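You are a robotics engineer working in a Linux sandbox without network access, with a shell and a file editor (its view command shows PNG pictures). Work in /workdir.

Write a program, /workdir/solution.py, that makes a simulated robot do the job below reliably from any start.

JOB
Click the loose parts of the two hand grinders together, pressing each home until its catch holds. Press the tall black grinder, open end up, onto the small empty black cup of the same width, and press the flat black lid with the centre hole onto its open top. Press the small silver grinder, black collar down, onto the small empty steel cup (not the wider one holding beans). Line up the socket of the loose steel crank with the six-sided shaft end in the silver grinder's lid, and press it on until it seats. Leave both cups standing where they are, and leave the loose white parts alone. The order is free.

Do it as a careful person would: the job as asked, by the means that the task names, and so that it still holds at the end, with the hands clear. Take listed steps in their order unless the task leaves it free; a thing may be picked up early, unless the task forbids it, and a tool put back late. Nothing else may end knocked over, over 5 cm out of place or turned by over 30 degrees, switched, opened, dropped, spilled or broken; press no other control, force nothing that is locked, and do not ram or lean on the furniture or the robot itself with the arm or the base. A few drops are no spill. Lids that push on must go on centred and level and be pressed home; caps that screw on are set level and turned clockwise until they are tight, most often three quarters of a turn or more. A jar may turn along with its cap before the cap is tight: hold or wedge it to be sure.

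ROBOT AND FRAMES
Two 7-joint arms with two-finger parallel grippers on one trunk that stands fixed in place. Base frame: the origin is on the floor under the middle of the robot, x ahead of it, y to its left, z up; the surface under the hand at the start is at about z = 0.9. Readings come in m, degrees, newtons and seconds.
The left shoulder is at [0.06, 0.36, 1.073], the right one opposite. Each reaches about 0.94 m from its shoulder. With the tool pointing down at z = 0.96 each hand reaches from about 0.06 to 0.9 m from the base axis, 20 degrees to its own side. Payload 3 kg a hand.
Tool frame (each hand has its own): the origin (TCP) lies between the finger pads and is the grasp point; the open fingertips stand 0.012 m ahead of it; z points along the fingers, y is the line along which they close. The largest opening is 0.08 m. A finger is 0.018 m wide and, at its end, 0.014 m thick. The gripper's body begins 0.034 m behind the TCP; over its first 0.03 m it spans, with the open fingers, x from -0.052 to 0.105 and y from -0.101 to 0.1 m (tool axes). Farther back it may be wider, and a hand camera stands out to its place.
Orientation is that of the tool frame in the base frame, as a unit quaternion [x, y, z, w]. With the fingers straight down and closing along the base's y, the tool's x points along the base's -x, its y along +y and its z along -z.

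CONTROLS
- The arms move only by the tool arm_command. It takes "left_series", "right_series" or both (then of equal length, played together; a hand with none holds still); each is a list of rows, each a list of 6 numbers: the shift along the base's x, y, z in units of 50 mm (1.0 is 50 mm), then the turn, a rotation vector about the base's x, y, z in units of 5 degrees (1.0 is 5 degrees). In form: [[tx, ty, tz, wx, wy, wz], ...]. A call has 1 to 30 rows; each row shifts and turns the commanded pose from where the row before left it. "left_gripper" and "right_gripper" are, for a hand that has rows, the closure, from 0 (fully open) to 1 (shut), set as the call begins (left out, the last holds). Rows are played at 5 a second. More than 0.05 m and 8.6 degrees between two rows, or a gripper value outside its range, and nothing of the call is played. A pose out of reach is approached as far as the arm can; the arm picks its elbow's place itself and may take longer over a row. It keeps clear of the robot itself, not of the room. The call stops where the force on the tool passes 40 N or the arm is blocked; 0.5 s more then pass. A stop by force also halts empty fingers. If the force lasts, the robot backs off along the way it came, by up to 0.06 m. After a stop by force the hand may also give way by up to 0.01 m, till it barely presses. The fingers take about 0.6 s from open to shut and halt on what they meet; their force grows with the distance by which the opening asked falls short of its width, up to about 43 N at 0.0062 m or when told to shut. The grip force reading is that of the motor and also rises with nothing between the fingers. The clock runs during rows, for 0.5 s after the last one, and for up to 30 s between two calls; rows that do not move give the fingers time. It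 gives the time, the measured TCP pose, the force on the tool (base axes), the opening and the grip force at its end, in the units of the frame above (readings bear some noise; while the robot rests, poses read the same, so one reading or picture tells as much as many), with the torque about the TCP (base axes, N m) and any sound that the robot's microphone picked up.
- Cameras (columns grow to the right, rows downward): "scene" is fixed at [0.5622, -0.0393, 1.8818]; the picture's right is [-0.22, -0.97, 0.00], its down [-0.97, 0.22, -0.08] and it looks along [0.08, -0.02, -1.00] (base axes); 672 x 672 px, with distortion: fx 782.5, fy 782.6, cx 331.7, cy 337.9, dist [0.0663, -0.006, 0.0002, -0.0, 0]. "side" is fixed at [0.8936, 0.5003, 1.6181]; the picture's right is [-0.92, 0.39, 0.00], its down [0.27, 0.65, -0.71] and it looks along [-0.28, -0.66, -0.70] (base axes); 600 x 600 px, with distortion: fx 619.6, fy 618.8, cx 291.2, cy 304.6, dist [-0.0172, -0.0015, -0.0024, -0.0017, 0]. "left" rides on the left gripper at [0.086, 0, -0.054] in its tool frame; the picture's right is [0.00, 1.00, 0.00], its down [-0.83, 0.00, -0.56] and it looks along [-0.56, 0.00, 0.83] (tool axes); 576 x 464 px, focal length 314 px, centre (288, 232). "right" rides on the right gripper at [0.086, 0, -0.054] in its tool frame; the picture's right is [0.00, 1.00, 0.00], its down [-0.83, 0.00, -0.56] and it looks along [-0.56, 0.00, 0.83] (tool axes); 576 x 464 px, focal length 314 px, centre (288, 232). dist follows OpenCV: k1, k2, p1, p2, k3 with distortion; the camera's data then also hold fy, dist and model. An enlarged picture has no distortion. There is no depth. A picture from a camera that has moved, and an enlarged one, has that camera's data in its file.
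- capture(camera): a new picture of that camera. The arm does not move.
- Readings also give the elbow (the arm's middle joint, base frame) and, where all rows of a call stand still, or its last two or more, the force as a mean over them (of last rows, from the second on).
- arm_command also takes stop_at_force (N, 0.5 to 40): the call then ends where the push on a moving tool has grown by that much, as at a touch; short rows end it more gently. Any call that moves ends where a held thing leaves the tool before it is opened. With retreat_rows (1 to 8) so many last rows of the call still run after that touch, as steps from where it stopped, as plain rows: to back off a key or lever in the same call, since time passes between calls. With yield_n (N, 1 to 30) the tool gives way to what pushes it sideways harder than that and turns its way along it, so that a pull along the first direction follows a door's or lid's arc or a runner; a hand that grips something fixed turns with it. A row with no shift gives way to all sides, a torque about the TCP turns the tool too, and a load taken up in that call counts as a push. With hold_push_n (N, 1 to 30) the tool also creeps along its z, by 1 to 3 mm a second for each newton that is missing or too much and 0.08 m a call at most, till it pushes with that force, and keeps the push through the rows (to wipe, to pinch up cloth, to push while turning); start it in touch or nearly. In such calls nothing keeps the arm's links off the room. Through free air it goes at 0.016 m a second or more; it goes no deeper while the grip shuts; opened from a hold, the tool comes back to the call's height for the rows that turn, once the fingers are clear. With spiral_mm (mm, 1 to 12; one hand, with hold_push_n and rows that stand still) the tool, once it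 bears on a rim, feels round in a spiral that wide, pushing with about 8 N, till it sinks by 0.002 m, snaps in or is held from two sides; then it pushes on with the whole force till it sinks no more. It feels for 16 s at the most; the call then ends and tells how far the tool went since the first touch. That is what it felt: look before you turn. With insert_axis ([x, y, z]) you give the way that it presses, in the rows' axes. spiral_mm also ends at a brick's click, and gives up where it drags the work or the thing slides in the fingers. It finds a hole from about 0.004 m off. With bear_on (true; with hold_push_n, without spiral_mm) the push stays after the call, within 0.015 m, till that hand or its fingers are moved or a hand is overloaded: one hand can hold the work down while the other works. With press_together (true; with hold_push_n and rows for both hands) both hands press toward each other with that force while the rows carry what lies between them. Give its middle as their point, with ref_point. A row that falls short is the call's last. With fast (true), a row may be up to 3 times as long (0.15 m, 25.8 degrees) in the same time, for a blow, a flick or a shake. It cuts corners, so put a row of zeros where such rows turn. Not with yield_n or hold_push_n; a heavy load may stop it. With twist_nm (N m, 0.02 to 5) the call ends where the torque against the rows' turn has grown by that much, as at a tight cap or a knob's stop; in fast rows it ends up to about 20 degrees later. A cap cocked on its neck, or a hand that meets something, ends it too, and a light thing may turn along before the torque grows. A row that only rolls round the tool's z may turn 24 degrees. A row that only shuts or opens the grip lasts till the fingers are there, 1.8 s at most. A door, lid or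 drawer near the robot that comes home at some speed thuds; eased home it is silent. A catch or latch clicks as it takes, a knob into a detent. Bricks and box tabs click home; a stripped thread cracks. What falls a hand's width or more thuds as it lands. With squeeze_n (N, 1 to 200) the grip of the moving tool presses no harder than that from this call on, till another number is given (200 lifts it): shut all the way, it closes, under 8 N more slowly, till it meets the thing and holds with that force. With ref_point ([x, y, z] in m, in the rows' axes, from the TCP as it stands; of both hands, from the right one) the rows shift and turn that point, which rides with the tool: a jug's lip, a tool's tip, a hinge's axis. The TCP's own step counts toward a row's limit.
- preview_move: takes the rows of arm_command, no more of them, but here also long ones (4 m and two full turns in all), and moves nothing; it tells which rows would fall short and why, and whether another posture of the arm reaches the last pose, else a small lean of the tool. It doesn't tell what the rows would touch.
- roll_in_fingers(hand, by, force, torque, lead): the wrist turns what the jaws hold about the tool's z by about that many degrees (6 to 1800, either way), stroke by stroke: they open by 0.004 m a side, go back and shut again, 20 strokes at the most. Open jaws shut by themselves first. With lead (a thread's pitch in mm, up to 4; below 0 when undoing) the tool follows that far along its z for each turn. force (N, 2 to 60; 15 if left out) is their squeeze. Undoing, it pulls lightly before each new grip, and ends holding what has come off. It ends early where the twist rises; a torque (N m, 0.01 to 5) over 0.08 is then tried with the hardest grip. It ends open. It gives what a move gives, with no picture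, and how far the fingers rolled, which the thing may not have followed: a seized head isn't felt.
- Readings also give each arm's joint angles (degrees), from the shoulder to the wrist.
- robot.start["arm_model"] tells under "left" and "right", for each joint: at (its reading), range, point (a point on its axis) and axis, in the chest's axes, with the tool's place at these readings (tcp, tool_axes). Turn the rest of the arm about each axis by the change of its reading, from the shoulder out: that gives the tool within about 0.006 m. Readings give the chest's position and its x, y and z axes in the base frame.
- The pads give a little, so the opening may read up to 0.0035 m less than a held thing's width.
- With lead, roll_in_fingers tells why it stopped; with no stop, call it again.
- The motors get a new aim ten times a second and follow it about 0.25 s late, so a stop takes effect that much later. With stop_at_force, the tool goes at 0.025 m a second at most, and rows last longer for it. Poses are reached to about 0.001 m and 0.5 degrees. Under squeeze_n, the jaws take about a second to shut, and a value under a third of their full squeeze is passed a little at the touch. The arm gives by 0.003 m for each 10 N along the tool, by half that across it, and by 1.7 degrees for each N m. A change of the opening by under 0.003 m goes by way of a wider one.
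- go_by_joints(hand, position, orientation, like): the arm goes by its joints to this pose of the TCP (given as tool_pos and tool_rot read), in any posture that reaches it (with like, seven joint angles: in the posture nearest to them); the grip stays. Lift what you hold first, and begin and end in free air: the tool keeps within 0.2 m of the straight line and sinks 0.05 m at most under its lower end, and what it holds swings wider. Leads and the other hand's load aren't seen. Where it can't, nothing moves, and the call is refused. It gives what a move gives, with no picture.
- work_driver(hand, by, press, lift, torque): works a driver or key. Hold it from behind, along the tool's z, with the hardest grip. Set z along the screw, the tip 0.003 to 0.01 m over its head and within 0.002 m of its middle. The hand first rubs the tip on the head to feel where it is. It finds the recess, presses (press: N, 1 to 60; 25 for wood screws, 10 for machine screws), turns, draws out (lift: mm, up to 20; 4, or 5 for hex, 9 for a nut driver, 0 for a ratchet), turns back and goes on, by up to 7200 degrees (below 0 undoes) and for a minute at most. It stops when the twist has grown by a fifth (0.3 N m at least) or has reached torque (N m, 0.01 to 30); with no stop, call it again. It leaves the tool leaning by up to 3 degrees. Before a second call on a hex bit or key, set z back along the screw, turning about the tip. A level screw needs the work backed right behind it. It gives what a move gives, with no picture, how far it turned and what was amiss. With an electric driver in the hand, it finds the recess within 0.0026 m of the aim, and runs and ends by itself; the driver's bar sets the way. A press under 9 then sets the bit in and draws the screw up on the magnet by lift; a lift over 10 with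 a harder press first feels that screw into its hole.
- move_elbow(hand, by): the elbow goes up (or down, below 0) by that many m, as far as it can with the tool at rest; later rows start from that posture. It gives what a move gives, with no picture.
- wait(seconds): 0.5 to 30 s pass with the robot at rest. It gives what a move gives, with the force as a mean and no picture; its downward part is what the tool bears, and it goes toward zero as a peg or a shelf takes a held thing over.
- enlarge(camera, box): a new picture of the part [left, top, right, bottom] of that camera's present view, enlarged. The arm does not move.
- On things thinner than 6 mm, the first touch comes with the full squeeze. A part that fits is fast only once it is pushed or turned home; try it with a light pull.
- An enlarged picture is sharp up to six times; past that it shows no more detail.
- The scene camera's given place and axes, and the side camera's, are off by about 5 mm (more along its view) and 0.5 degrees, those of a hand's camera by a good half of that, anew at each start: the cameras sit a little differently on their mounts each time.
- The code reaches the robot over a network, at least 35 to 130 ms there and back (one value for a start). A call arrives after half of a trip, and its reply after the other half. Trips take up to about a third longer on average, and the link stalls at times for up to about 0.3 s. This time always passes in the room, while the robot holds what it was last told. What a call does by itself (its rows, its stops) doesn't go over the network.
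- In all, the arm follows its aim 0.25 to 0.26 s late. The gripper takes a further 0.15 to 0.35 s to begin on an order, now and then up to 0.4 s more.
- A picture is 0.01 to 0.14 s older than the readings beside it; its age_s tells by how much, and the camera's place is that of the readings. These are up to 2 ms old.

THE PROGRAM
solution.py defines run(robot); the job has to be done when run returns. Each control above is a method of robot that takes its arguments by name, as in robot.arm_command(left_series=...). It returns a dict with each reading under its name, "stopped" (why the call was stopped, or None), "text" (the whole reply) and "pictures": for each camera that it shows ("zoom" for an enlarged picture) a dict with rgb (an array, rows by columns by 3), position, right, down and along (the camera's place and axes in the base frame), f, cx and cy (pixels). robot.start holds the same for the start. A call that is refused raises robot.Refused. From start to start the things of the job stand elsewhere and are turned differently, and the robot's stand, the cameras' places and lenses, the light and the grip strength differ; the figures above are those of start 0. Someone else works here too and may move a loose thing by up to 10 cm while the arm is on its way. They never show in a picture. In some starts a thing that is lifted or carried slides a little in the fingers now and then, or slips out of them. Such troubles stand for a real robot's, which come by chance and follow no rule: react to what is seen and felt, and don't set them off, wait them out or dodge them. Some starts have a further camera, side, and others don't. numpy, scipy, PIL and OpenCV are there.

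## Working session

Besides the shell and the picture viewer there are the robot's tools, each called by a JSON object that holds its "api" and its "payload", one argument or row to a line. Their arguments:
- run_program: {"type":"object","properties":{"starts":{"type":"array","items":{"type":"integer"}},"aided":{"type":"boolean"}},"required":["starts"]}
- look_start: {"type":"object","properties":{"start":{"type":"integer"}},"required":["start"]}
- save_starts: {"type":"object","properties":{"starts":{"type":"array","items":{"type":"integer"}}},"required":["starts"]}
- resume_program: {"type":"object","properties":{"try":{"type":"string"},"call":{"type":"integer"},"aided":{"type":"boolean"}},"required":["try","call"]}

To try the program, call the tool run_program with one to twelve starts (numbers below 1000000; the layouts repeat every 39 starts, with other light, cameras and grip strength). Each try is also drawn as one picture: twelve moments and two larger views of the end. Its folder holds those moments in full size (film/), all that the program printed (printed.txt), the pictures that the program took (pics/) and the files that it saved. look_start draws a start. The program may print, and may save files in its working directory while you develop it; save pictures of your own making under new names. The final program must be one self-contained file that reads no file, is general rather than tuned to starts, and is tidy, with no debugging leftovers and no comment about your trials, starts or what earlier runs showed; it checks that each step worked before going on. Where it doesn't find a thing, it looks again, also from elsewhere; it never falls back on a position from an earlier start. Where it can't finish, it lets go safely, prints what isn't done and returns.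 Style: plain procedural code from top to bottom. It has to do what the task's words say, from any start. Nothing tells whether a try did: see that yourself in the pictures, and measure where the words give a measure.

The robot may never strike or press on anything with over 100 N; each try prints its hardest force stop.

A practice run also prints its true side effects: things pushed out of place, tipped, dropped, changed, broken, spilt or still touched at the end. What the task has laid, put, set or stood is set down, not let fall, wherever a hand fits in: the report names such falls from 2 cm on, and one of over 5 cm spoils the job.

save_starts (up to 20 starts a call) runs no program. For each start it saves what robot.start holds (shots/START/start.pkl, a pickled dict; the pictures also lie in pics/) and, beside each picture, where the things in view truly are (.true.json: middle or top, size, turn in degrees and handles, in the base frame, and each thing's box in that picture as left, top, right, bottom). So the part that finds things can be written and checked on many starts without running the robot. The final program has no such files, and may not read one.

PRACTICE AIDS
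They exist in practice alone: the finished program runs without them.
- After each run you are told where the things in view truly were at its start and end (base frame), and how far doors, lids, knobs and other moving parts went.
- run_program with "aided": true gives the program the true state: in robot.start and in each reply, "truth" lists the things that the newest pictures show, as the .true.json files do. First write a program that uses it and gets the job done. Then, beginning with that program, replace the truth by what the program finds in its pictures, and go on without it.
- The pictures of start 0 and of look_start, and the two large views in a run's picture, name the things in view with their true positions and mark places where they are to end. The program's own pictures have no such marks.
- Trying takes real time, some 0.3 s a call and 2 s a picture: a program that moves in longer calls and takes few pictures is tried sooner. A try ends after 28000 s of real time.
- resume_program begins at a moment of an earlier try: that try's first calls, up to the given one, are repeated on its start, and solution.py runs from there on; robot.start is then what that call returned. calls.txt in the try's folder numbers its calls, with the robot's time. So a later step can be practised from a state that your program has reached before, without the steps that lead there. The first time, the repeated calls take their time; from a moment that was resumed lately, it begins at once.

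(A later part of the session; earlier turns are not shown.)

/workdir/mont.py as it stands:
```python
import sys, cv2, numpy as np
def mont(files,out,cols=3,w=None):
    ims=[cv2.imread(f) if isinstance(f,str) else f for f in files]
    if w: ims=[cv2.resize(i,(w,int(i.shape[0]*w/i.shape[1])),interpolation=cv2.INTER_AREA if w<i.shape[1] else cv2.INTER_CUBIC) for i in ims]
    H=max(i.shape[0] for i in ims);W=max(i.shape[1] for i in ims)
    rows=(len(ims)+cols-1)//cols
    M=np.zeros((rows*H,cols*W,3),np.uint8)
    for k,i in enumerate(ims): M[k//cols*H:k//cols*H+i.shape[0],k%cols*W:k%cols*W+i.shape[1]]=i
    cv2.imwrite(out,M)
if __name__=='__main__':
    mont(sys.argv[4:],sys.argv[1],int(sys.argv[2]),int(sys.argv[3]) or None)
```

View /workdir/v/m1.png

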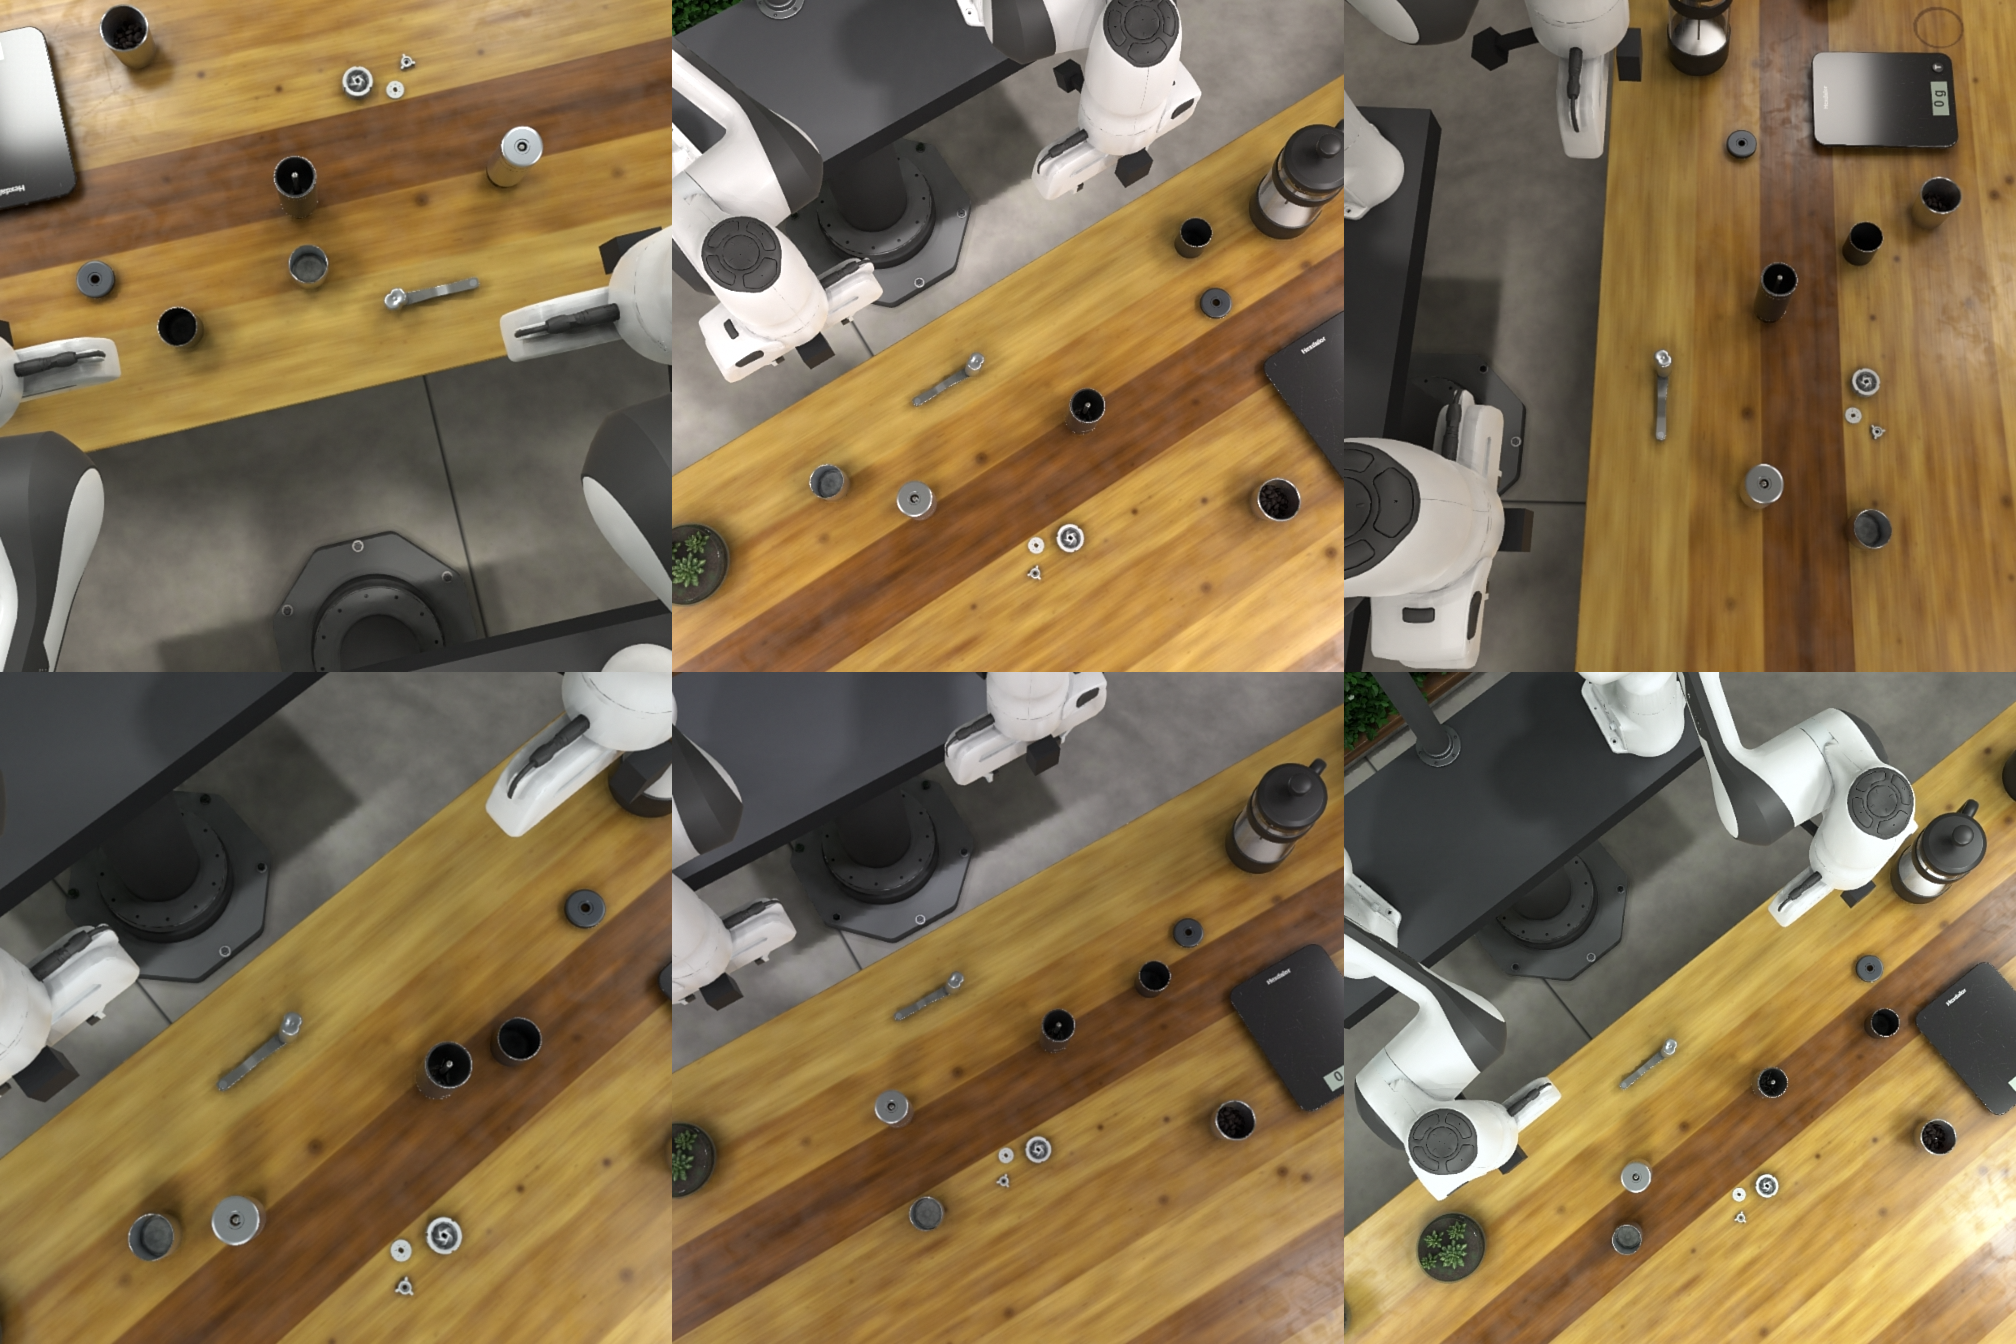

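```bash
cd /workdir; cat > t2.py <<'E'
import json,glob
d={}
for i in range(20):
    for f in glob.glob(f'shots/{i}/pics/*.true.json'):
        for t in json.load(open(f))['things']:
            t.pop('box',None); d.setdefault(t['name'],(i,t))
for n in sorted(d): print(d[n])
E
python3 t2.py
cat > solution.py <<'E'
import numpy as np, cv2, pickle
from scipy.spatial.transform import Rotation as Rot

def pose(r,h):
    return np.array(r[h+'_tool_pos']), Rot.from_quat(r[h+'_tool_rot'])

def goto(robot,r,h,p,R,**kw):
    p0,R0=pose(r,h)
    d=np.array(p)-p0; w=(R*R0.inv()).as_rotvec(degrees=True)
    n=int(max(1,np.ceil(np.linalg.norm(d)/0.04),np.ceil(np.linalg.norm(w)/8)))
    row=list(d/n/0.05)+list(w/n/5)
    r=robot.arm_command(**{h+'_series':[row]*n+[[0]*6]},**kw)
    print(h,np.round(p,3),r[h+'_tool_pos'],r['stopped'],list(r.get('pictures',{}).keys()))
    return r

DOWN=Rot.from_quat([0,1,0,0])
def view(robot,r,h,target,dist,pitch,yaw,zooms=(1,3)):
    # camera looks at target from dist, pitch = angle of view from straight down
    R=Rot.from_euler('z',yaw,degrees=True)*Rot.from_euler('y',34.1-pitch,degrees=True)*DOWN
    along=R.apply([-0.56,0,0.828]); cam=np.array(target)-dist*along
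    p=cam-R.apply([0.086,0,-0.054])
    r=goto(robot,r,h,p,R)
    for z in zooms:
        if z==1: c=robot.capture(camera=h)
        else: c=robot.enlarge(camera=h,box=[288-232/z,232-232/z,288+232/z,232+232/z])
        for k,v in c['pictures'].items(): print(k,{a:(b if a!='rgb' else b.shape) for a,b in v.items()})
    return r

def run(robot):
    r=robot.start
    print(r.keys())
    T={t['name']:t for t in r['truth']} if isinstance(r['truth'],list) else r['truth']
    print(T.keys())
    sg=[0.79,-0.3]
    r=view(robot,r,'right',[0.79,-0.3,1.005],0.14,0,0,(1,3,6))
    print(r['text'])
    r=view(robot,r,'right',[0.79,-0.3,1.0],0.17,34,0,(3,))
    r=view(robot,r,'right',[0.79,-0.3,0.95],0.25,55,0,(2.5,))
    r=view(robot,r,'right',[0.66,-0.18,0.91],0.2,0,0,(1,2))
    r=view(robot,r,'right',[0.66,-0.18,0.91],0.2,55,0,(2,))
    r=goto(robot,r,'right',[0.6,-0.2,1.15],DOWN)
    r=view(robot,r,'right',[0.81,-0.04,1.02],0.15,0,0,(2.5,))
    r=view(robot,r,'right',[0.723,-0.033,0.95],0.22,0,0,(4,))
    r=view(robot,r,'right',[0.77,-0.04,0.96],0.25,50,0,(2,))
    r=goto(robot,r,'right',[0.55,-0.3,1.2],DOWN)
    r=view(robot,r,'left',[0.77,0.23,0.91],0.17,0,0,(3,))
    r=view(robot,r,'left',[0.77,0.23,0.91],0.22,55,0,(4,))
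    r=view(robot,r,'left',[0.684,0.136,0.95],0.17,20,0,(3,))
E
```

```text
(0, {'name': 'coffee press', 'centre': [0.69, 0.43, 0.986], 'size': [0.154, 0.096, 0.173], 'yaw': 110.0, 'tilt': 0, 'foot_top_z': [0.9, 1.073], 'handles': [[0.666, 0.496, 0.995]]})
(1, {'name': 'glass succulent planter', 'centre': [0.69, -0.56, 0.942], 'size': [0.112, 0.112, 0.083], 'yaw': 90.0, 'tilt': 0, 'foot_top_z': [0.9, 0.983]})
(0, {'name': 'kitchen scale', 'centre': [0.99, 0.31, 0.909], 'size': [0.17, 0.22, 0.018], 'yaw': 90.0, 'tilt': 0, 'foot_top_z': [0.9, 0.918]})
(0, {'name': 'plunger', 'centre': [0.699, 0.405, 1.023], 'size': [0.098, 0.098, 0.202], 'yaw': 110.0, 'tilt': 0, 'foot_top_z': [0.922, 1.124], 'handles': [[0.699, 0.405, 1.116]]})
(0, {'name': 'small coffee grinder', 'centre': [0.79, -0.3, 0.961], 'size': [0.047, 0.047, 0.076], 'yaw': 90.0, 'tilt': 0, 'foot_top_z': [0.923, 0.999]})
(8, {'name': 'small grinder adjustment nut', 'centre': [0.855, -0.212, 0.903], 'size': [0.018, 0.021, 0.006], 'yaw': 130.0, 'tilt': 0, 'foot_top_z': [0.9, 0.906]})
(0, {'name': 'small grinder catch cup', 'centre': [0.723, -0.033, 0.926], 'size': [0.047, 0.047, 0.052], 'yaw': 100.0, 'tilt': 0, 'foot_top_z': [0.9, 0.952]})
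(5, {'name': 'small grinder click washer', 'centre': [0.875, -0.092, 0.902], 'size': [0.023, 0.023, 0.003], 'yaw': 105.0, 'tilt': 0, 'foot_top_z': [0.9, 0.903]})
(0, {'name': 'small grinder crank handle', 'centre': [0.66, -0.181, 0.902], 'size': [0.111, 0.017, 0.022], 'yaw': 90.0, 'tilt': 11, 'foot_top_z': [0.88, 0.924]})
(0, {'name': 'small grinder crank knob', 'centre': [0.66, -0.13, 0.923], 'handles': [[0.66, -0.13, 0.924]], 'moves': 'turns', 'axis': [0.0, 0.2, 0.98], 'pivot': [0.66, -0.134, 0.904], 'now': -0.0, 'shut_open': [0.0, 360.0]})
(0, {'name': 'small grinder hex drive', 'centre': [0.79, -0.3, 0.998], 'size': [0.006, 0.006, 0.014], 'yaw': 90.0, 'tilt': 0, 'foot_top_z': [0.991, 1.004]})
(0, {'name': 'small grinder lid', 'centre': [0.79, -0.3, 1.0], 'size': [0.047, 0.047, 0.013], 'yaw': 90.0, 'tilt': 0, 'foot_top_z': [0.993, 1.007]})
(13, {'name': 'small grinder ring burr', 'centre': [0.843, -0.146, 0.907], 'size': [0.038, 0.038, 0.015], 'yaw': -12.0, 'tilt': 180, 'foot_top_z': [0.9, 0.915]})
(12, {'name': 'steel dosing cup', 'centre': [0.95, 0.17, 0.93], 'size': [0.058, 0.057, 0.06], 'yaw': 90.0, 'tilt': 0, 'foot_top_z': [0.9, 0.96]})
(0, {'name': 'tall coffee grinder', 'centre': [0.81, -0.04, 0.973], 'size': [0.047, 0.047, 0.1], 'yaw': 90.0, 'tilt': 0, 'foot_top_z': [0.923, 1.022]})
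(0, {'name': 'tall grinder catch cup', 'centre': [0.684, 0.136, 0.926], 'size': [0.047, 0.047, 0.052], 'yaw': -163.0, 'tilt': 0, 'foot_top_z': [0.9, 0.952]})
(1, {'name': 'tall grinder cone burr', 'centre': [0.81, 0.01, 0.918], 'size': [0.028, 0.028, 0.016], 'yaw': 90.0, 'tilt': 180, 'foot_top_z': [0.91, 0.926]})
(0, {'name': 'tall grinder lid', 'centre': [0.77, 0.23, 0.906], 'size': [0.047, 0.047, 0.013], 'yaw': 90.0, 'tilt': 0, 'foot_top_z': [0.9, 0.913]})
(0, {'name': 'tall grinder ring burr', 'centre': [0.81, -0.04, 0.918], 'size': [0.038, 0.038, 0.015], 'yaw': 90.0, 'tilt': 180, 'foot_top_z': [0.91, 0.925]})
(0, {'name': 'tall grinder shaft', 'centre': [0.81, -0.04, 0.957], 'moves': 'turns', 'axis': [0.0, 0.0, -1.0], 'pivot': [0.81, -0.04, 0.906], 'now': -0.0, 'shut_open': [0.0, 360.0]})
```

{"api": "run_program", "payload": {
  "starts": [0],
  "aided": true
}}

```text
start 0: the program ran to its end; ended at 24 s after 27 calls; force stops 0; side effects: none; picture: runs/002_start0/film.png
truly, at the start (base frame, m): tall grinder catch cup middle [0.684, 0.136, 0.926], turned -163.0 degrees; tall coffee grinder middle [0.81, -0.04, 0.973], turned 90.0 degrees; small grinder catch cup middle [0.723, -0.033, 0.926], turned 100.0 degrees; small grinder hex drive middle [0.79, -0.3, 0.998], turned 90.0 degrees; plunger middle [0.699, 0.405, 1.023], turned 110.0 degrees; coffee press middle [0.69, 0.43, 0.986], turned 110.0 degrees; tall grinder lid middle [0.77, 0.23, 0.906], turned 90.0 degrees; small grinder lid middle [0.79, -0.3, 1.0], turned 90.0 degrees; small grinder crank handle middle [0.66, -0.181, 0.902], turned 90.0 degrees; small grinder crank knob middle [0.66, -0.13, 0.923], turned to -0.0 degrees (shut 0.0, open 360.0); small coffee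 grinder middle [0.79, -0.3, 0.961], turned 90.0 degrees; tall grinder shaft middle [0.81, -0.04, 0.957], turned to -0.0 degrees (shut 0.0, open 360.0); tall grinder ring burr middle [0.81, -0.04, 0.918], turned 90.0 degrees; kitchen scale middle [0.99, 0.31, 0.909], turned 90.0 degrees
truly, at the end (base frame, m): tall grinder catch cup middle [0.684, 0.136, 0.926], turned -163.0 degrees; tall coffee grinder middle [0.81, -0.04, 0.973], turned 90.0 degrees; small grinder catch cup middle [0.723, -0.033, 0.926], turned 100.0 degrees; small grinder hex drive middle [0.79, -0.3, 0.998], turned 90.0 degrees; tall grinder lid middle [0.77, 0.23, 0.906], turned 90.0 degrees; tall grinder shaft middle [0.81, -0.04, 0.957], turned to -0.0 degrees (shut 0.0, open 360.0); tall grinder ring burr middle [0.81, -0.04, 0.918], turned 90.0 degrees; plunger middle [0.699, 0.405, 1.023], turned 110.0 degrees; coffee press middle [0.69, 0.43, 0.986], turned 110.0 degrees; small grinder crank knob middle [0.66, -0.13, 0.923], turned to -0.0 degrees (shut 0.0, open 360.0); small grinder lid middle [0.79, -0.3, 1.0], turned 90.0 degrees; small grinder crank handle middle [0.66, -0.181, 0.902], turned 90.0 degrees; small coffee grinder middle [0.79, -0.3, 0.961], turned 90.0 degrees; kitchen scale middle [0.99, 0.31, 0.909], turned 90.0 degrees; steel dosing cup middle [1.05, 0.12, 0.93], turned 90.0 degrees; small grinder ring burr middle [0.943, -0.146, 0.907], turned -12.0 degrees
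truly, parts that move: small grinder crank knob turns from 0 (shut) to 360 (open) degrees: -0 at the start, -0 to -0 on the way, -0 at the end; tall grinder shaft turns from 0 (shut) to 360 (open) degrees: -0 at the start, -0 to -0 on the way, -0 at the end; kitchen scale tare button slides from 0 (shut) to 2 (open) mm: -0 at the start, -0 to -0 on the way, -0 at the end
0222,  0.0012, -0.9997]), 'f': 628.4, 'cx': 288.0, 'cy': 232.0, 'age_s': 0.023, 'rgb': (464, 576, 3)}
right [ 0.596 -0.18   1.005] [0.5961, -0.1803, 1.0038] None []
zoom {'position': array([ 0.4972, -0.1794,  1.0238]), 'right': array([2.7e-03, 1.0e+00, 6.0e-04]), 'down': array([ 0.5754, -0.002 ,  0.8179]), 'along': array([ 0.8179, -0.0019, -0.5754]), 'f': 628.4, 'cx': 288.0, 'cy': 232.0, 'age_s': 0.043, 'rgb': (464, 576, 3)}
right [ 0.6  -0.2   1.15] [0.5996, -0.2001, 1.1499] None []
right [ 0.851 -0.04   1.077] [0.7187, -0.1238, 1.1148] None []
zoom {'position': array([ 0.652 , -0.1231,  1.1901]), 'right': array([-0.0014,  1.    ,  0.001 ]), 'down': array([0.9516, 0.001 , 0.3073]), 'along': array([ 0.3073,  0.0014, -0.9516]), 'f': 785.6, 'cx': 288.0, 'cy': 232.0, 'age_s': 0.019, 'rgb': (464, 576, 3)}
right [ 0.764 -0.033  1.077] [0.7187, -0.1247, 1.1139] None []
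zoom {'position': array([ 0.6519, -0.1243,  1.1904]), 'right': array([-1.e-03,  1.e+00,  4.e-04]), 'down': array([9.523e-01, 8.000e-04, 3.051e-01]), 'along': array([ 3.051e-01,  7.000e-04, -9.523e-01]), 'f': 1256.9, 'cx': 288.0, 'cy': 232.0, 'age_s': 0.025, 'rgb': (464, 576, 3)}
right [ 0.676 -0.04   1.092] [0.6749, -0.0391, 1.093] None []
zoom {'position': array([ 0.578 , -0.0385,  1.1213]), 'right': array([ 5.0e-04,  1.0e+00, -1.7e-03]), 'down': array([0.6402, 0.001 , 0.7683]), 'along': array([ 0.7683, -0.0015, -0.6401]), 'f': 628.4, 'cx': 288.0, 'cy': 232.0, 'age_s': 0.04, 'rgb': (464, 576, 3)}
right [ 0.55 -0.3   1.2 ] [0.5498, -0.3004, 1.1999] None []
left [0.811 0.23  0.987] [0.7472, 0.2364, 1.0494] None []
zoom {'position': array([0.6869, 0.2365, 1.1307]), 'right': array([3.5e-03, 1.0e+00, 4.0e-04]), 'down': array([ 0.9754, -0.0035,  0.2207]), 'along': array([ 2.207e-01, -4.000e-04, -9.754e-01]), 'f': 943.1, 'cx': 288.0, 'cy': 232.0, 'age_s': 0.05, 'rgb': (464, 576, 3)}
left [0.69  0.23  1.016] [0.6888, 0.2304, 1.017] None []
zoom {'position': array([0.5894, 0.2297, 1.0369]), 'right': array([-1.e-03,  1.e+00,  7.e-04]), 'down': array([0.5782, 0.    , 0.8159]), 'along': array([ 0.8159,  0.0012, -0.5782]), 'f': 1256.9, 'cx': 288.0, 'cy': 232.0, 'age_s': 0.044, 'rgb': (464, 576, 3)}
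left [0.696 0.136 1.036] [0.6962, 0.1356, 1.0366] None []
zoom {'position': array([0.6255, 0.1352, 1.1093]), 'right': array([-0.0026,  1.    ,  0.0043]), 'down': array([0.9374, 0.001 , 0.3482]), 'along': array([ 0.3482,  0.005 , -0.9374]), 'f': 943.1, 'cx': 288.0, 'cy': 232.0, 'age_s': 0.046, 'rgb': (464, 576, 3)}
```

```bash
cd /workdir; ls runs/002_start0 runs/002_start0/pics; head -c 5000 runs/002_start0/printed.txt | cut -c1-300; cat runs/002_start0/calls.txt | cut -c1-200 | head -30; python3 mont.py v/m1.png 3 0 runs/002_start0/pics/0{0[1-9],[1-9]?}*.png
```

```text
runs/002_start0:
calls.txt
film
film.png
pics
printed.txt
solution.py

runs/002_start0/pics:
000_left.json
000_left.png
000_right.json
000_right.png
000_scene.json
000_scene.png
000_side.json
000_side.png
002_right.json
002_right.png
003_zoom.json
003_zoom.png
004_zoom.json
004_zoom.png
006_zoom.json
006_zoom.png
009_zoom.json
009_zoom.png
011_right.json
011_right.png
012_zoom.json
012_zoom.png
014_zoom.json
014_zoom.png
018_zoom.json
018_zoom.png
020_zoom.json
020_zoom.png
022_zoom.json
022_zoom.png
026_zoom.json
026_zoom.png
028_zoom.json
028_zoom.png
031_zoom.json
031_zoom.png
dict_keys(['stopped', 'text', 'time_s', 'left_tool_pos', 'left_tool_rot', 'left_contact_force', 'left_torque', 'left_finger_gap', 'left_gripper_force', 'left_joint angles', 'left_elbow', 'right_tool_pos', 'right_tool_rot', 'right_contact_force', 'right_torque', 'right_finger_gap', 'right_gripper_for
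dict_keys(['tall grinder catch cup', 'tall coffee grinder', 'small grinder catch cup', 'small grinder hex drive', 'plunger', 'coffee press', 'tall grinder lid', 'small grinder lid', 'small grinder crank handle', 'small grinder crank knob', 'small coffee grinder', 'tall grinder shaft', 'tall grinder 
right [ 0.831 -0.3    1.052] [0.7258, -0.2836, 1.1365] None []
right {'position': array([ 0.6645, -0.2835,  1.2171]), 'right': array([-0.0038,  1.    ,  0.0015]), 'down': array([0.9697, 0.0034, 0.2445]), 'along': array([ 0.2445,  0.0024, -0.9697]), 'f': 314.2, 'cx': 288.0, 'cy': 232.0, 'age_s': 0.036, 'rgb': (464, 576, 3)}
zoom {'position': array([ 0.6645, -0.2835,  1.2171]), 'right': array([-0.0038,  1.    ,  0.0015]), 'down': array([0.9697, 0.0034, 0.2444]), 'along': array([ 0.2444,  0.0024, -0.9697]), 'f': 943.1, 'cx': 288.0, 'cy': 232.0, 'age_s': 0.019, 'rgb': (464, 576, 3)}
zoom {'position': array([ 0.6645, -0.2835,  1.2171]), 'right': array([-0.0038,  1.    ,  0.0014]), 'down': array([0.9697, 0.0033, 0.2443]), 'along': array([ 0.2443,  0.0023, -0.9697]), 'f': 1883.7, 'cx': 288.0, 'cy': 232.0, 'age_s': 0.045, 'rgb': (464, 576, 3)}
time_s: 2.1
left_tool_pos: [0.6353, 0.2486, 1.1581]
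left_tool_rot: [0.0, 1.0, 0.0, 0.0]
left_contact_force: [-0.5, -0.1, 0.6]
left_torque: [-0.02, 0.03, -0.03]
left_finger_gap: 0.0802
left_gripper_force: 0.1
left_joint angles: [7.2, 4.3, 4.0, 100.3, -0.3, 75.4, 11.2]
left_elbow: [0.1621, 0.3436, 1.3826]
right_tool_pos: [0.7258, -0.2836, 1.1365]
right_tool_rot: [-0.002, 0.985, 0.0, -0.174]
right_contact_force: [0.7, 0.6, 0.2]
right_torque: [0.01, 0.0, 0.02]
right_finger_gap: 0.0802
right_gripper_force: 0.1
right_joint angles: [4.9, 48.1, 2.4, 33.5, 0.6, 118.3, 6.8]
right_elbow: [0.3504, -0.3293, 1.2241]
right hand out of reach, approached as far as the arm can: row 6 (row 6: the arm is stretched; short by 0.025 m and 3.0 degrees)
right joints allow a turn about the tool's z of: [110.0, -220.0]
chest position: [-0.0001, 0.0002, 1.0731]
chest axes: [[1.0, 0.0, 0.0001], [0.0, 1.0, 0.0], [-0.0001, 0.0, 1.0]]
right [ 0.781 -0.3    1.087] [0.7807, -0.2994, 1.0862] None []
zoom {'position': array([ 0.6957, -0.2991,  1.1409]), 'right': array([9.0e-04, 1.0e+00, 4.4e-03]), 'down': array([ 0.8312, -0.0032,  0.5561]), 'along': array([ 0.5561,  0.0031, -0.8312]), 'f': 943.1, 'cx': 288.0, 'cy': 232.0, 'age_s': 0.022, 'rgb': (464, 576, 3)}
right [ 0.685 -0.3    1.074] [0.6852, -0.3016, 1.073] None []
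zoom {'position': array([ 0.5859, -0.3006,  1.0928]), 'right': array([ 5.2e-03,  1.0e+00, -5.0e-04]), 'down': array([ 0.5685, -0.0025,  0.8226]), 'along': array([ 0.8226, -0.0045, -0.5685]), 'f': 785.6, 'cx': 288.0, 'cy': 232.0, 'age_s': 0.033, 'rgb': (464, 576, 3)}
right [ 0.701 -0.18   1.017] [0.7008, -0.1817, 1.0209] None []
right {'position': array([ 0.6584, -0.1809,  1.1134]), 'right': array([-0.0024,  1.    ,  0.0011]), 'down': array([0.9997, 0.0024, 0.0233]), 'along': array([ 0.0233,  0.0011, -0.9997]), 'f': 314.2, 'cx': 288.0, 'cy': 232.0, 'age_s': 0.04, 'rgb': (464, 576, 3)}
zoom {'position': array([ 0.6587, -0.1809,  1.1129]), 'right': array([-0.0025,  1.    ,  0.0011]), 'down': array([0.9997, 0.0025, 0.0222]), 'along': array([ 0.0222,  0.0012, -0.9997]), 'f': 628.4, 'cx': 288.0, 'cy': 232.0, 'age_s': 0.023, 'rgb': (464, 576, 3)}
right [ 0.596 -0.18   1.005] [0.5961, -0.1803, 1.0038] None []
zoom {'position': array([ 0.4972, -0.1794,  1.0238]), 'right': array([2.7e-03, 1.0e+00, 6.0e-04]), 'down': array([ 0.5754, -0.002 ,  0.8179]), 'along': array([ 0.8179, -0.0019, -0.5754]), 'f': 628.4, 'cx': 288.0, 'cy': 232.0, 'age_s': 0.043, 'rgb': (464, 576, 3)}
right [ 0.6  -0.2   1.15] [0.5996, -0.2001, 1.1499] None []
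right [ 0.851 -0.04   1.077] [0.7187, -0.1238, 1.1148] None []
zoom {'position': array([ 0.652 , -0.1231,  1.1901]), 'right': array([-0.0014,  1.    ,  0.001 ]), 'down': array([0.9516, 0.001 , 0.3073]), 'along': array([ 0.3073,  0.0014, -0.9516]), 'f': 785.6, 'cx': 288.0, 'cy': 232.0, 'age_s': 0.019, 'rgb': (464, 576, 3)}
right [ 0.764 -0.033  1.077] [0.7187, -0.1247, 1.1139] None []
zoom {'position': array([ 0.6519, -0.1243,  1.1904]), 'right': array([-1.e-03,  1.e+00,  4.e-04]), 'down': array([9.523e-01, 8.000e-04, 3.051e-01]), 'along': array([ 3.051e-01,  7.000e-04, -9.523e-01]), 'f': 1256.9, 'cx': 288.0, 'cy': 232.0, 'age_s': 0.025, 'rgb': (464, 576, 3)}
right [ 0.676 -0.04   1.092] [0.6749, -0.0391, 1.093] None []
zoom {'position': array([ 0.578 , -0.0385,  1.1213]), 'right': array([ 5.0e-04,  1.0e+00, -1.7e-03]), 'down': array([0.6402, 0.001 , 0.7683
1 2.1 s arm_command
2 2.1 s capture
3 2.2 s enlarge
4 2.2 s enlarge
5 3.8 s arm_command
6 3.8 s enlarge
7 5.2 s arm_command
8 5.2 s enlarge
9 7.3 s arm_command
10 7.4 s capture
11 7.5 s enlarge
12 9.9 s arm_command
13 10.0 s enlarge
14 11.5 s arm_command
15 13.2 s arm_command
16 13.3 s enlarge
17 14.0 s arm_command
18 14.1 s enlarge
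19 16.1 s arm_command
20 16.2 s enlarge
21 18.5 s arm_command
22 20.3 s arm_command
23 20.3 s enlarge
24 22.6 s arm_command
25 22.6 s enlarge
26 24.4 s arm_command
27 24.4 s enlarge
```

View /workdir/v/m1.png

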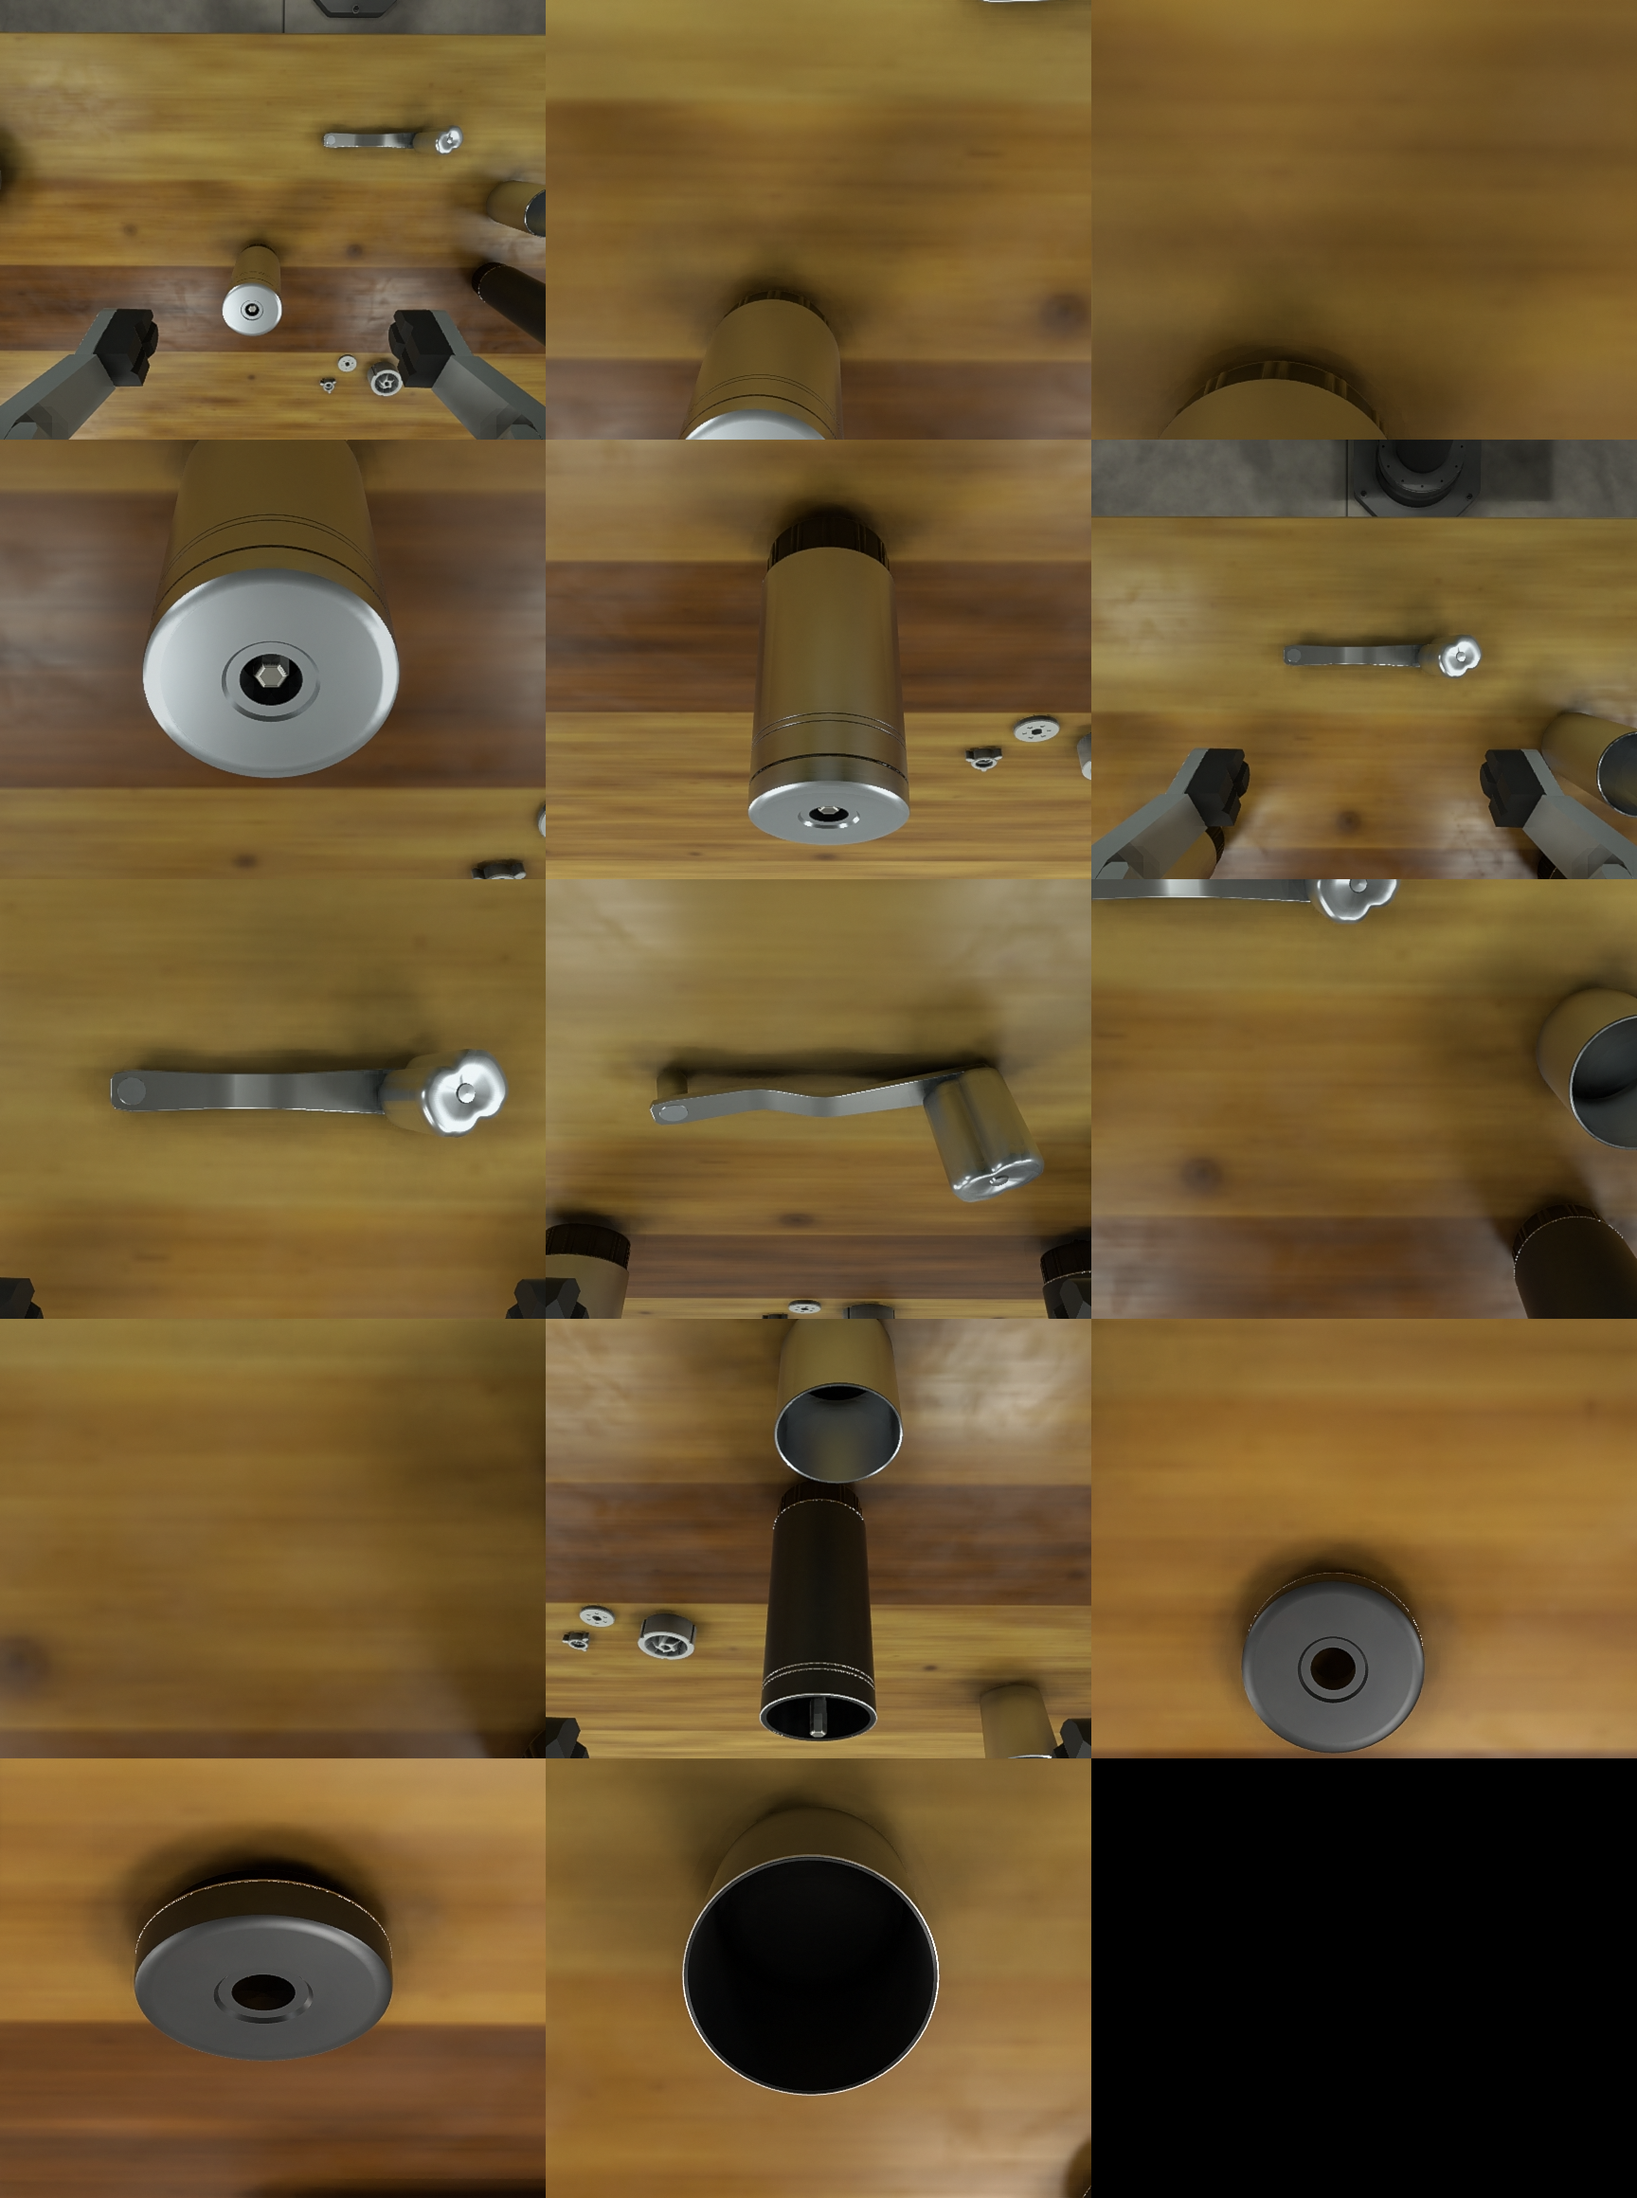

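```bash
cd /workdir; cat > lib0.py <<'E'
import numpy as np, cv2, pickle
from scipy.spatial.transform import Rotation as Rot
np.set_printoptions(precision=4,suppress=True,linewidth=200)
S={}
SH={'left':np.array([0.06,0.36,1.073]),'right':np.array([0.06,-0.36,1.073])}
DOWN=Rot.from_quat([0,1,0,0])
def pose(h):
    r=S['r']; return np.array(r[h+'_tool_pos']), Rot.from_quat(r[h+'_tool_rot'])
def extra(r):
    return [l for l in r['text'].split('\n') if not any(l.startswith(k) for k in ('time_s','left_','right_','chest')) and 'joints allow' not in l]
def cmd(h,rows,tag='',**kw):
    r=S['robot'].arm_command(**{h+'_series':[[float(x) for x in q] for q in rows]},**kw); S['r']=r
    print(f"{r['time_s']:6.1f} {tag:10s}",h,r[h+'_tool_pos'],r[h+'_tool_rot'],'F',r[h+'_contact_force'],'T',r[h+'_torque'],'gap',r[h+'_finger_gap'],r[h+'_gripper_force'],r['stopped'],extra(r))
    return r
def goto(h,p,R,tag='goto',step=0.04,**kw):
    p0,R0=pose(h)
    d=np.array(p)-p0; w=(R*R0.inv()).as_rotvec(degrees=True)
    n=int(max(1,np.ceil(np.linalg.norm(d)/step),np.ceil(np.linalg.norm(w)/8)))
    row=list(d/n/0.05)+list(w/n/5)
    r=cmd(h,[row]*n+[[0]*6],tag,**kw)
    p1,R1=pose(h); print('        err mm',(p1-p)*1000,'deg',(R1*R.inv()).as_rotvec(degrees=True))
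    return r
def shift(h,d,n=1,tag='shift',**kw):
    return cmd(h,[list(np.array(d)/n/0.05)+[0,0,0]]*n,tag,**kw)
def grip(h,v,**kw):
    return cmd(h,[[0]*6]*4,'grip',**{h+'_gripper':v},**kw)
def ori(yaw,tilt,roll=0):
    return Rot.from_euler('z',yaw,degrees=True)*Rot.from_euler('y',-tilt,degrees=True)*DOWN*Rot.from_euler('z',roll,degrees=True)
def azim(h,p):
    return np.degrees(np.arctan2(p[1]-SH[h][1],p[0]-SH[h][0]))
def zoomat(h,P,z):
    c=S.get('cam'+h)
    p,R=pose(h); cp=p+R.apply([0.086,0,-0.054]); d=R.inv().apply(np.array(P)-cp)
    x=d[1]; y=d@[-0.828,0,-0.5608]; w=d@[-0.5608,0,0.828]
    u=288+314.2*x/w; v=232+314.2*y/w
    u=np.clip(u,288/z,576-288/z); v=np.clip(v,232/z,464-232/z)
    r=S['robot'].enlarge(camera=h,box=[float(u-288/z),float(v-232/z),float(u+288/z),float(v+232/z)])
    return r
def truth(names=None):
    r=S['robot'].capture(camera='scene')
    T={t['name']:t for t in r.get('truth',[])}
    for n,t in T.items():
        if names and any(k in n for k in names): print('   TRUE',n,t['centre'],t.get('yaw'),t.get('tilt'))
    return T
E
cat lib0.py > solution.py; cat >> solution.py <<'E'
def run(robot):
    S['robot']=robot; S['r']=robot.start
    T={t['name']:t for t in robot.start['truth']}
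    for h,gn,cn,top in (('left','tall coffee grinder','tall grinder catch cup',1.022),('right','small coffee grinder','small grinder catch cup',1.007)):
        g=np.array(T[gn]['centre']); c=np.array(T[cn]['centre'])
        tilt=30 if h=='left' else 10
        R=ori(azim(h,g),tilt)
        zg=top-0.018
        goto(h,[g[0]-0.02,g[1],zg+0.07],R)
        zoomat(h,[g[0],g[1],top],2)
        goto(h,[g[0],g[1],zg+0.04],R)
        goto(h,[g[0],g[1],zg],R)
        goto(h,[g[0],g[1],zg],R)
        robot.capture(camera=h)
        grip(h,1)
        robot.capture(camera=h)
        goto(h,[g[0],g[1],zg+0.07],R)
        R=ori(azim(h,c),tilt)
        goto(h,[c[0],c[1],zg+0.07],R)
        goto(h,[c[0],c[1],zg+0.058],R)
        goto(h,[c[0],c[1],zg+0.058],R)
        robot.capture(camera=h)
        zoomat(h,[c[0],c[1],0.955],2.5)
        truth(['grinder'])
        for k in range(10):
            r=shift(h,[0,0,-0.002],1,'down')
            if r['stopped']:break
        for k in range(24):
            r=shift(h,[0,0,-0.001],1,'down')
            if r['stopped'] or r[h+'_contact_force'][2]>33:break
        zoomat(h,[c[0],c[1],0.955],2.5)
        grip(h,0)
        shift(h,[0,0,0.06],2)
        truth(['grinder'])
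        goto(h,[0.5,0.3 if h=='left' else -0.3,1.2],DOWN)
E
```

```text
(no output)
```

{"api": "run_program", "payload": {
  "starts": [0],
  "aided": true
}}

```text
start 0: the program ran to its end; ended at 85 s after 99 calls; force stops 0; side effects: none; picture: runs/003_start0/film.png
truly, at the start (base frame, m): tall grinder catch cup middle [0.684, 0.136, 0.926], turned -163.0 degrees; tall coffee grinder middle [0.81, -0.04, 0.973], turned 90.0 degrees; small grinder catch cup middle [0.723, -0.033, 0.926], turned 100.0 degrees; small grinder hex drive middle [0.79, -0.3, 0.998], turned 90.0 degrees; plunger middle [0.699, 0.405, 1.023], turned 110.0 degrees; coffee press middle [0.69, 0.43, 0.986], turned 110.0 degrees; tall grinder lid middle [0.77, 0.23, 0.906], turned 90.0 degrees; small grinder lid middle [0.79, -0.3, 1.0], turned 90.0 degrees; small grinder crank handle middle [0.66, -0.181, 0.902], turned 90.0 degrees; small grinder crank knob middle [0.66, -0.13, 0.923], turned to -0.0 degrees (shut 0.0, open 360.0); small coffee grinder middle [0.79, -0.3, 0.961], turned 90.0 degrees; tall grinder shaft middle [0.81, -0.04, 0.957], turned to -0.0 degrees (shut 0.0, open 360.0); tall grinder ring burr middle [0.81, -0.04, 0.918], turned 90.0 degrees; kitchen scale middle [0.99, 0.31, 0.909], turned 90.0 degrees
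truly, at the end (base frame, m): tall grinder catch cup middle [0.685, 0.133, 0.926], turned -163.0 degrees; tall coffee grinder middle [0.678, 0.147, 1.012], turned 98.0 degrees; small grinder catch cup middle [0.72, -0.035, 0.926], turned 100.0 degrees; small grinder hex drive middle [0.72, -0.035, 1.027], turned 111.0 degrees; plunger middle [0.699, 0.405, 1.023], turned 110.0 degrees; tall grinder shaft middle [0.68, 0.143, 0.997], turned to 0.0 degrees (shut 0.0, open 360.0); coffee press middle [0.69, 0.43, 0.986], turned 110.0 degrees; small grinder crank handle middle [0.66, -0.181, 0.902], turned 90.0 degrees; small grinder crank knob middle [0.66, -0.13, 0.923], turned to -0.0 degrees (shut 0.0, open 360.0); small grinder lid middle [0.72, -0.035, 1.03], turned 111.0 degrees; tall grinder lid middle [0.77, 0.23, 0.906], turned 90.0 degrees; small coffee grinder middle [0.72, -0.035, 0.99], turned 111.0 degrees
truly, parts that move: small grinder crank knob turns from 0 (shut) to 360 (open) degrees: -0 at the start, -0 to -0 on the way, -0 at the end; tall grinder shaft turns from 0 (shut) to 360 (open) degrees: -0 at the start, -0 to -0 on the way, 0 at the end
  right [0.7232, -0.0333, 1.0195] [-0.226, 0.97, 0.021, 0.089] F [-0.3, -0.2, 13.5] T [0.03, -0.12, 0.01] gap 0.0465 42.6 None []
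  73.5 down       right [0.7232, -0.0333, 1.0195] [-0.226, 0.97, 0.021, 0.089] F [0.0, -0.4, 13.1] T [0.06, -0.15, -0.02] gap 0.0465 43.1 None []
  74.2 down       right [0.7231, -0.0334, 1.0194] [-0.226, 0.97, 0.021, 0.09] F [-1.3, -0.6, 16.0] T [0.05, -0.08, 0.02] gap 0.0465 42.6 None []
  75.0 down       right [0.7232, -0.0333, 1.0194] [-0.226, 0.97, 0.021, 0.09] F [-2.3, -0.1, 17.0] T [0.05, -0.14, -0.01] gap 0.0465 42.5 None []
  75.7 down       right [0.7237, -0.0333, 1.0194] [-0.227, 0.97, 0.022, 0.089] F [-2.2, -0.4, 18.6] T [0.03, -0.02, -0.02] gap 0.0465 42.1 None []
  76.5 down       right [0.7234, -0.0332, 1.0194] [-0.227, 0.97, 0.021, 0.091] F [-1.7, -1.1, 20.0] T [0.04, -0.08, -0.01] gap 0.0465 43.3 None []
  77.2 down       right [0.7234, -0.0332, 1.0193] [-0.227, 0.969, 0.022, 0.092] F [-2.1, -1.3, 20.7] T [0.06, -0.09, 0.02] gap 0.0465 43.4 None []
  78.0 down       right [0.7234, -0.0331, 1.0193] [-0.227, 0.969, 0.022, 0.092] F [-2.7, -2.1, 22.6] T [0.05, -0.11, -0.01] gap 0.0465 42.7 None []
  80.6 grip       right [0.7243, -0.0335, 1.0199] [-0.227, 0.969, 0.022, 0.092] F [0.1, 1.1, -0.3] T [0.02, -0.02, 0.02] gap 0.0795 0.0 None []
  81.5 shift      right [0.7226, -0.0336, 1.063] [-0.226, 0.97, 0.021, 0.083] F [1.0, 0.4, -0.3] T [-0.01, 0.02, 0.01] gap 0.0795 0.1 None []
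   TRUE tall grinder catch cup [0.685, 0.133, 0.926] -163.0 0
   TRUE tall coffee grinder [0.678, 0.147, 1.012] 98.0 14
   TRUE small grinder catch cup [0.72, -0.035, 0.926] 100.0 0
   TRUE small grinder hex drive [0.72, -0.035, 1.027] 111.0 0
   TRUE small grinder lid [0.72, -0.035, 1.03] 111.0 0
   TRUE small coffee grinder [0.72, -0.035, 0.99] 111.0 0
   TRUE small grinder crank knob [0.66, -0.13, 0.923] None None
   TRUE tall grinder shaft [0.68, 0.143, 0.997] None None
   TRUE small grinder crank handle [0.66, -0.181, 0.902] 90.0 11
   TRUE small grinder ring burr [0.943, -0.146, 0.907] -12.0 180
   TRUE small grinder cone burr [0.943, -0.146, 0.908] 110.0 180
   TRUE small grinder click washer [0.925, -0.192, 0.902] 105.0 0
   TRUE tall grinder lid [0.77, 0.23, 0.906] 90.0 0
   TRUE small grinder adjustment nut [0.955, -0.212, 0.903] 130.0 0
  84.5 goto       right [0.4994, -0.2993, 1.1995] [-0.002, 1.0, 0.0, 0.0] F [-0.4, 0.1, -0.5] T [-0.02, 0.0, -0.03] gap 0.0795 0.1 None []
        err mm [-0.6  0.7 -0.5] deg [0.     0.     0.2292]
```

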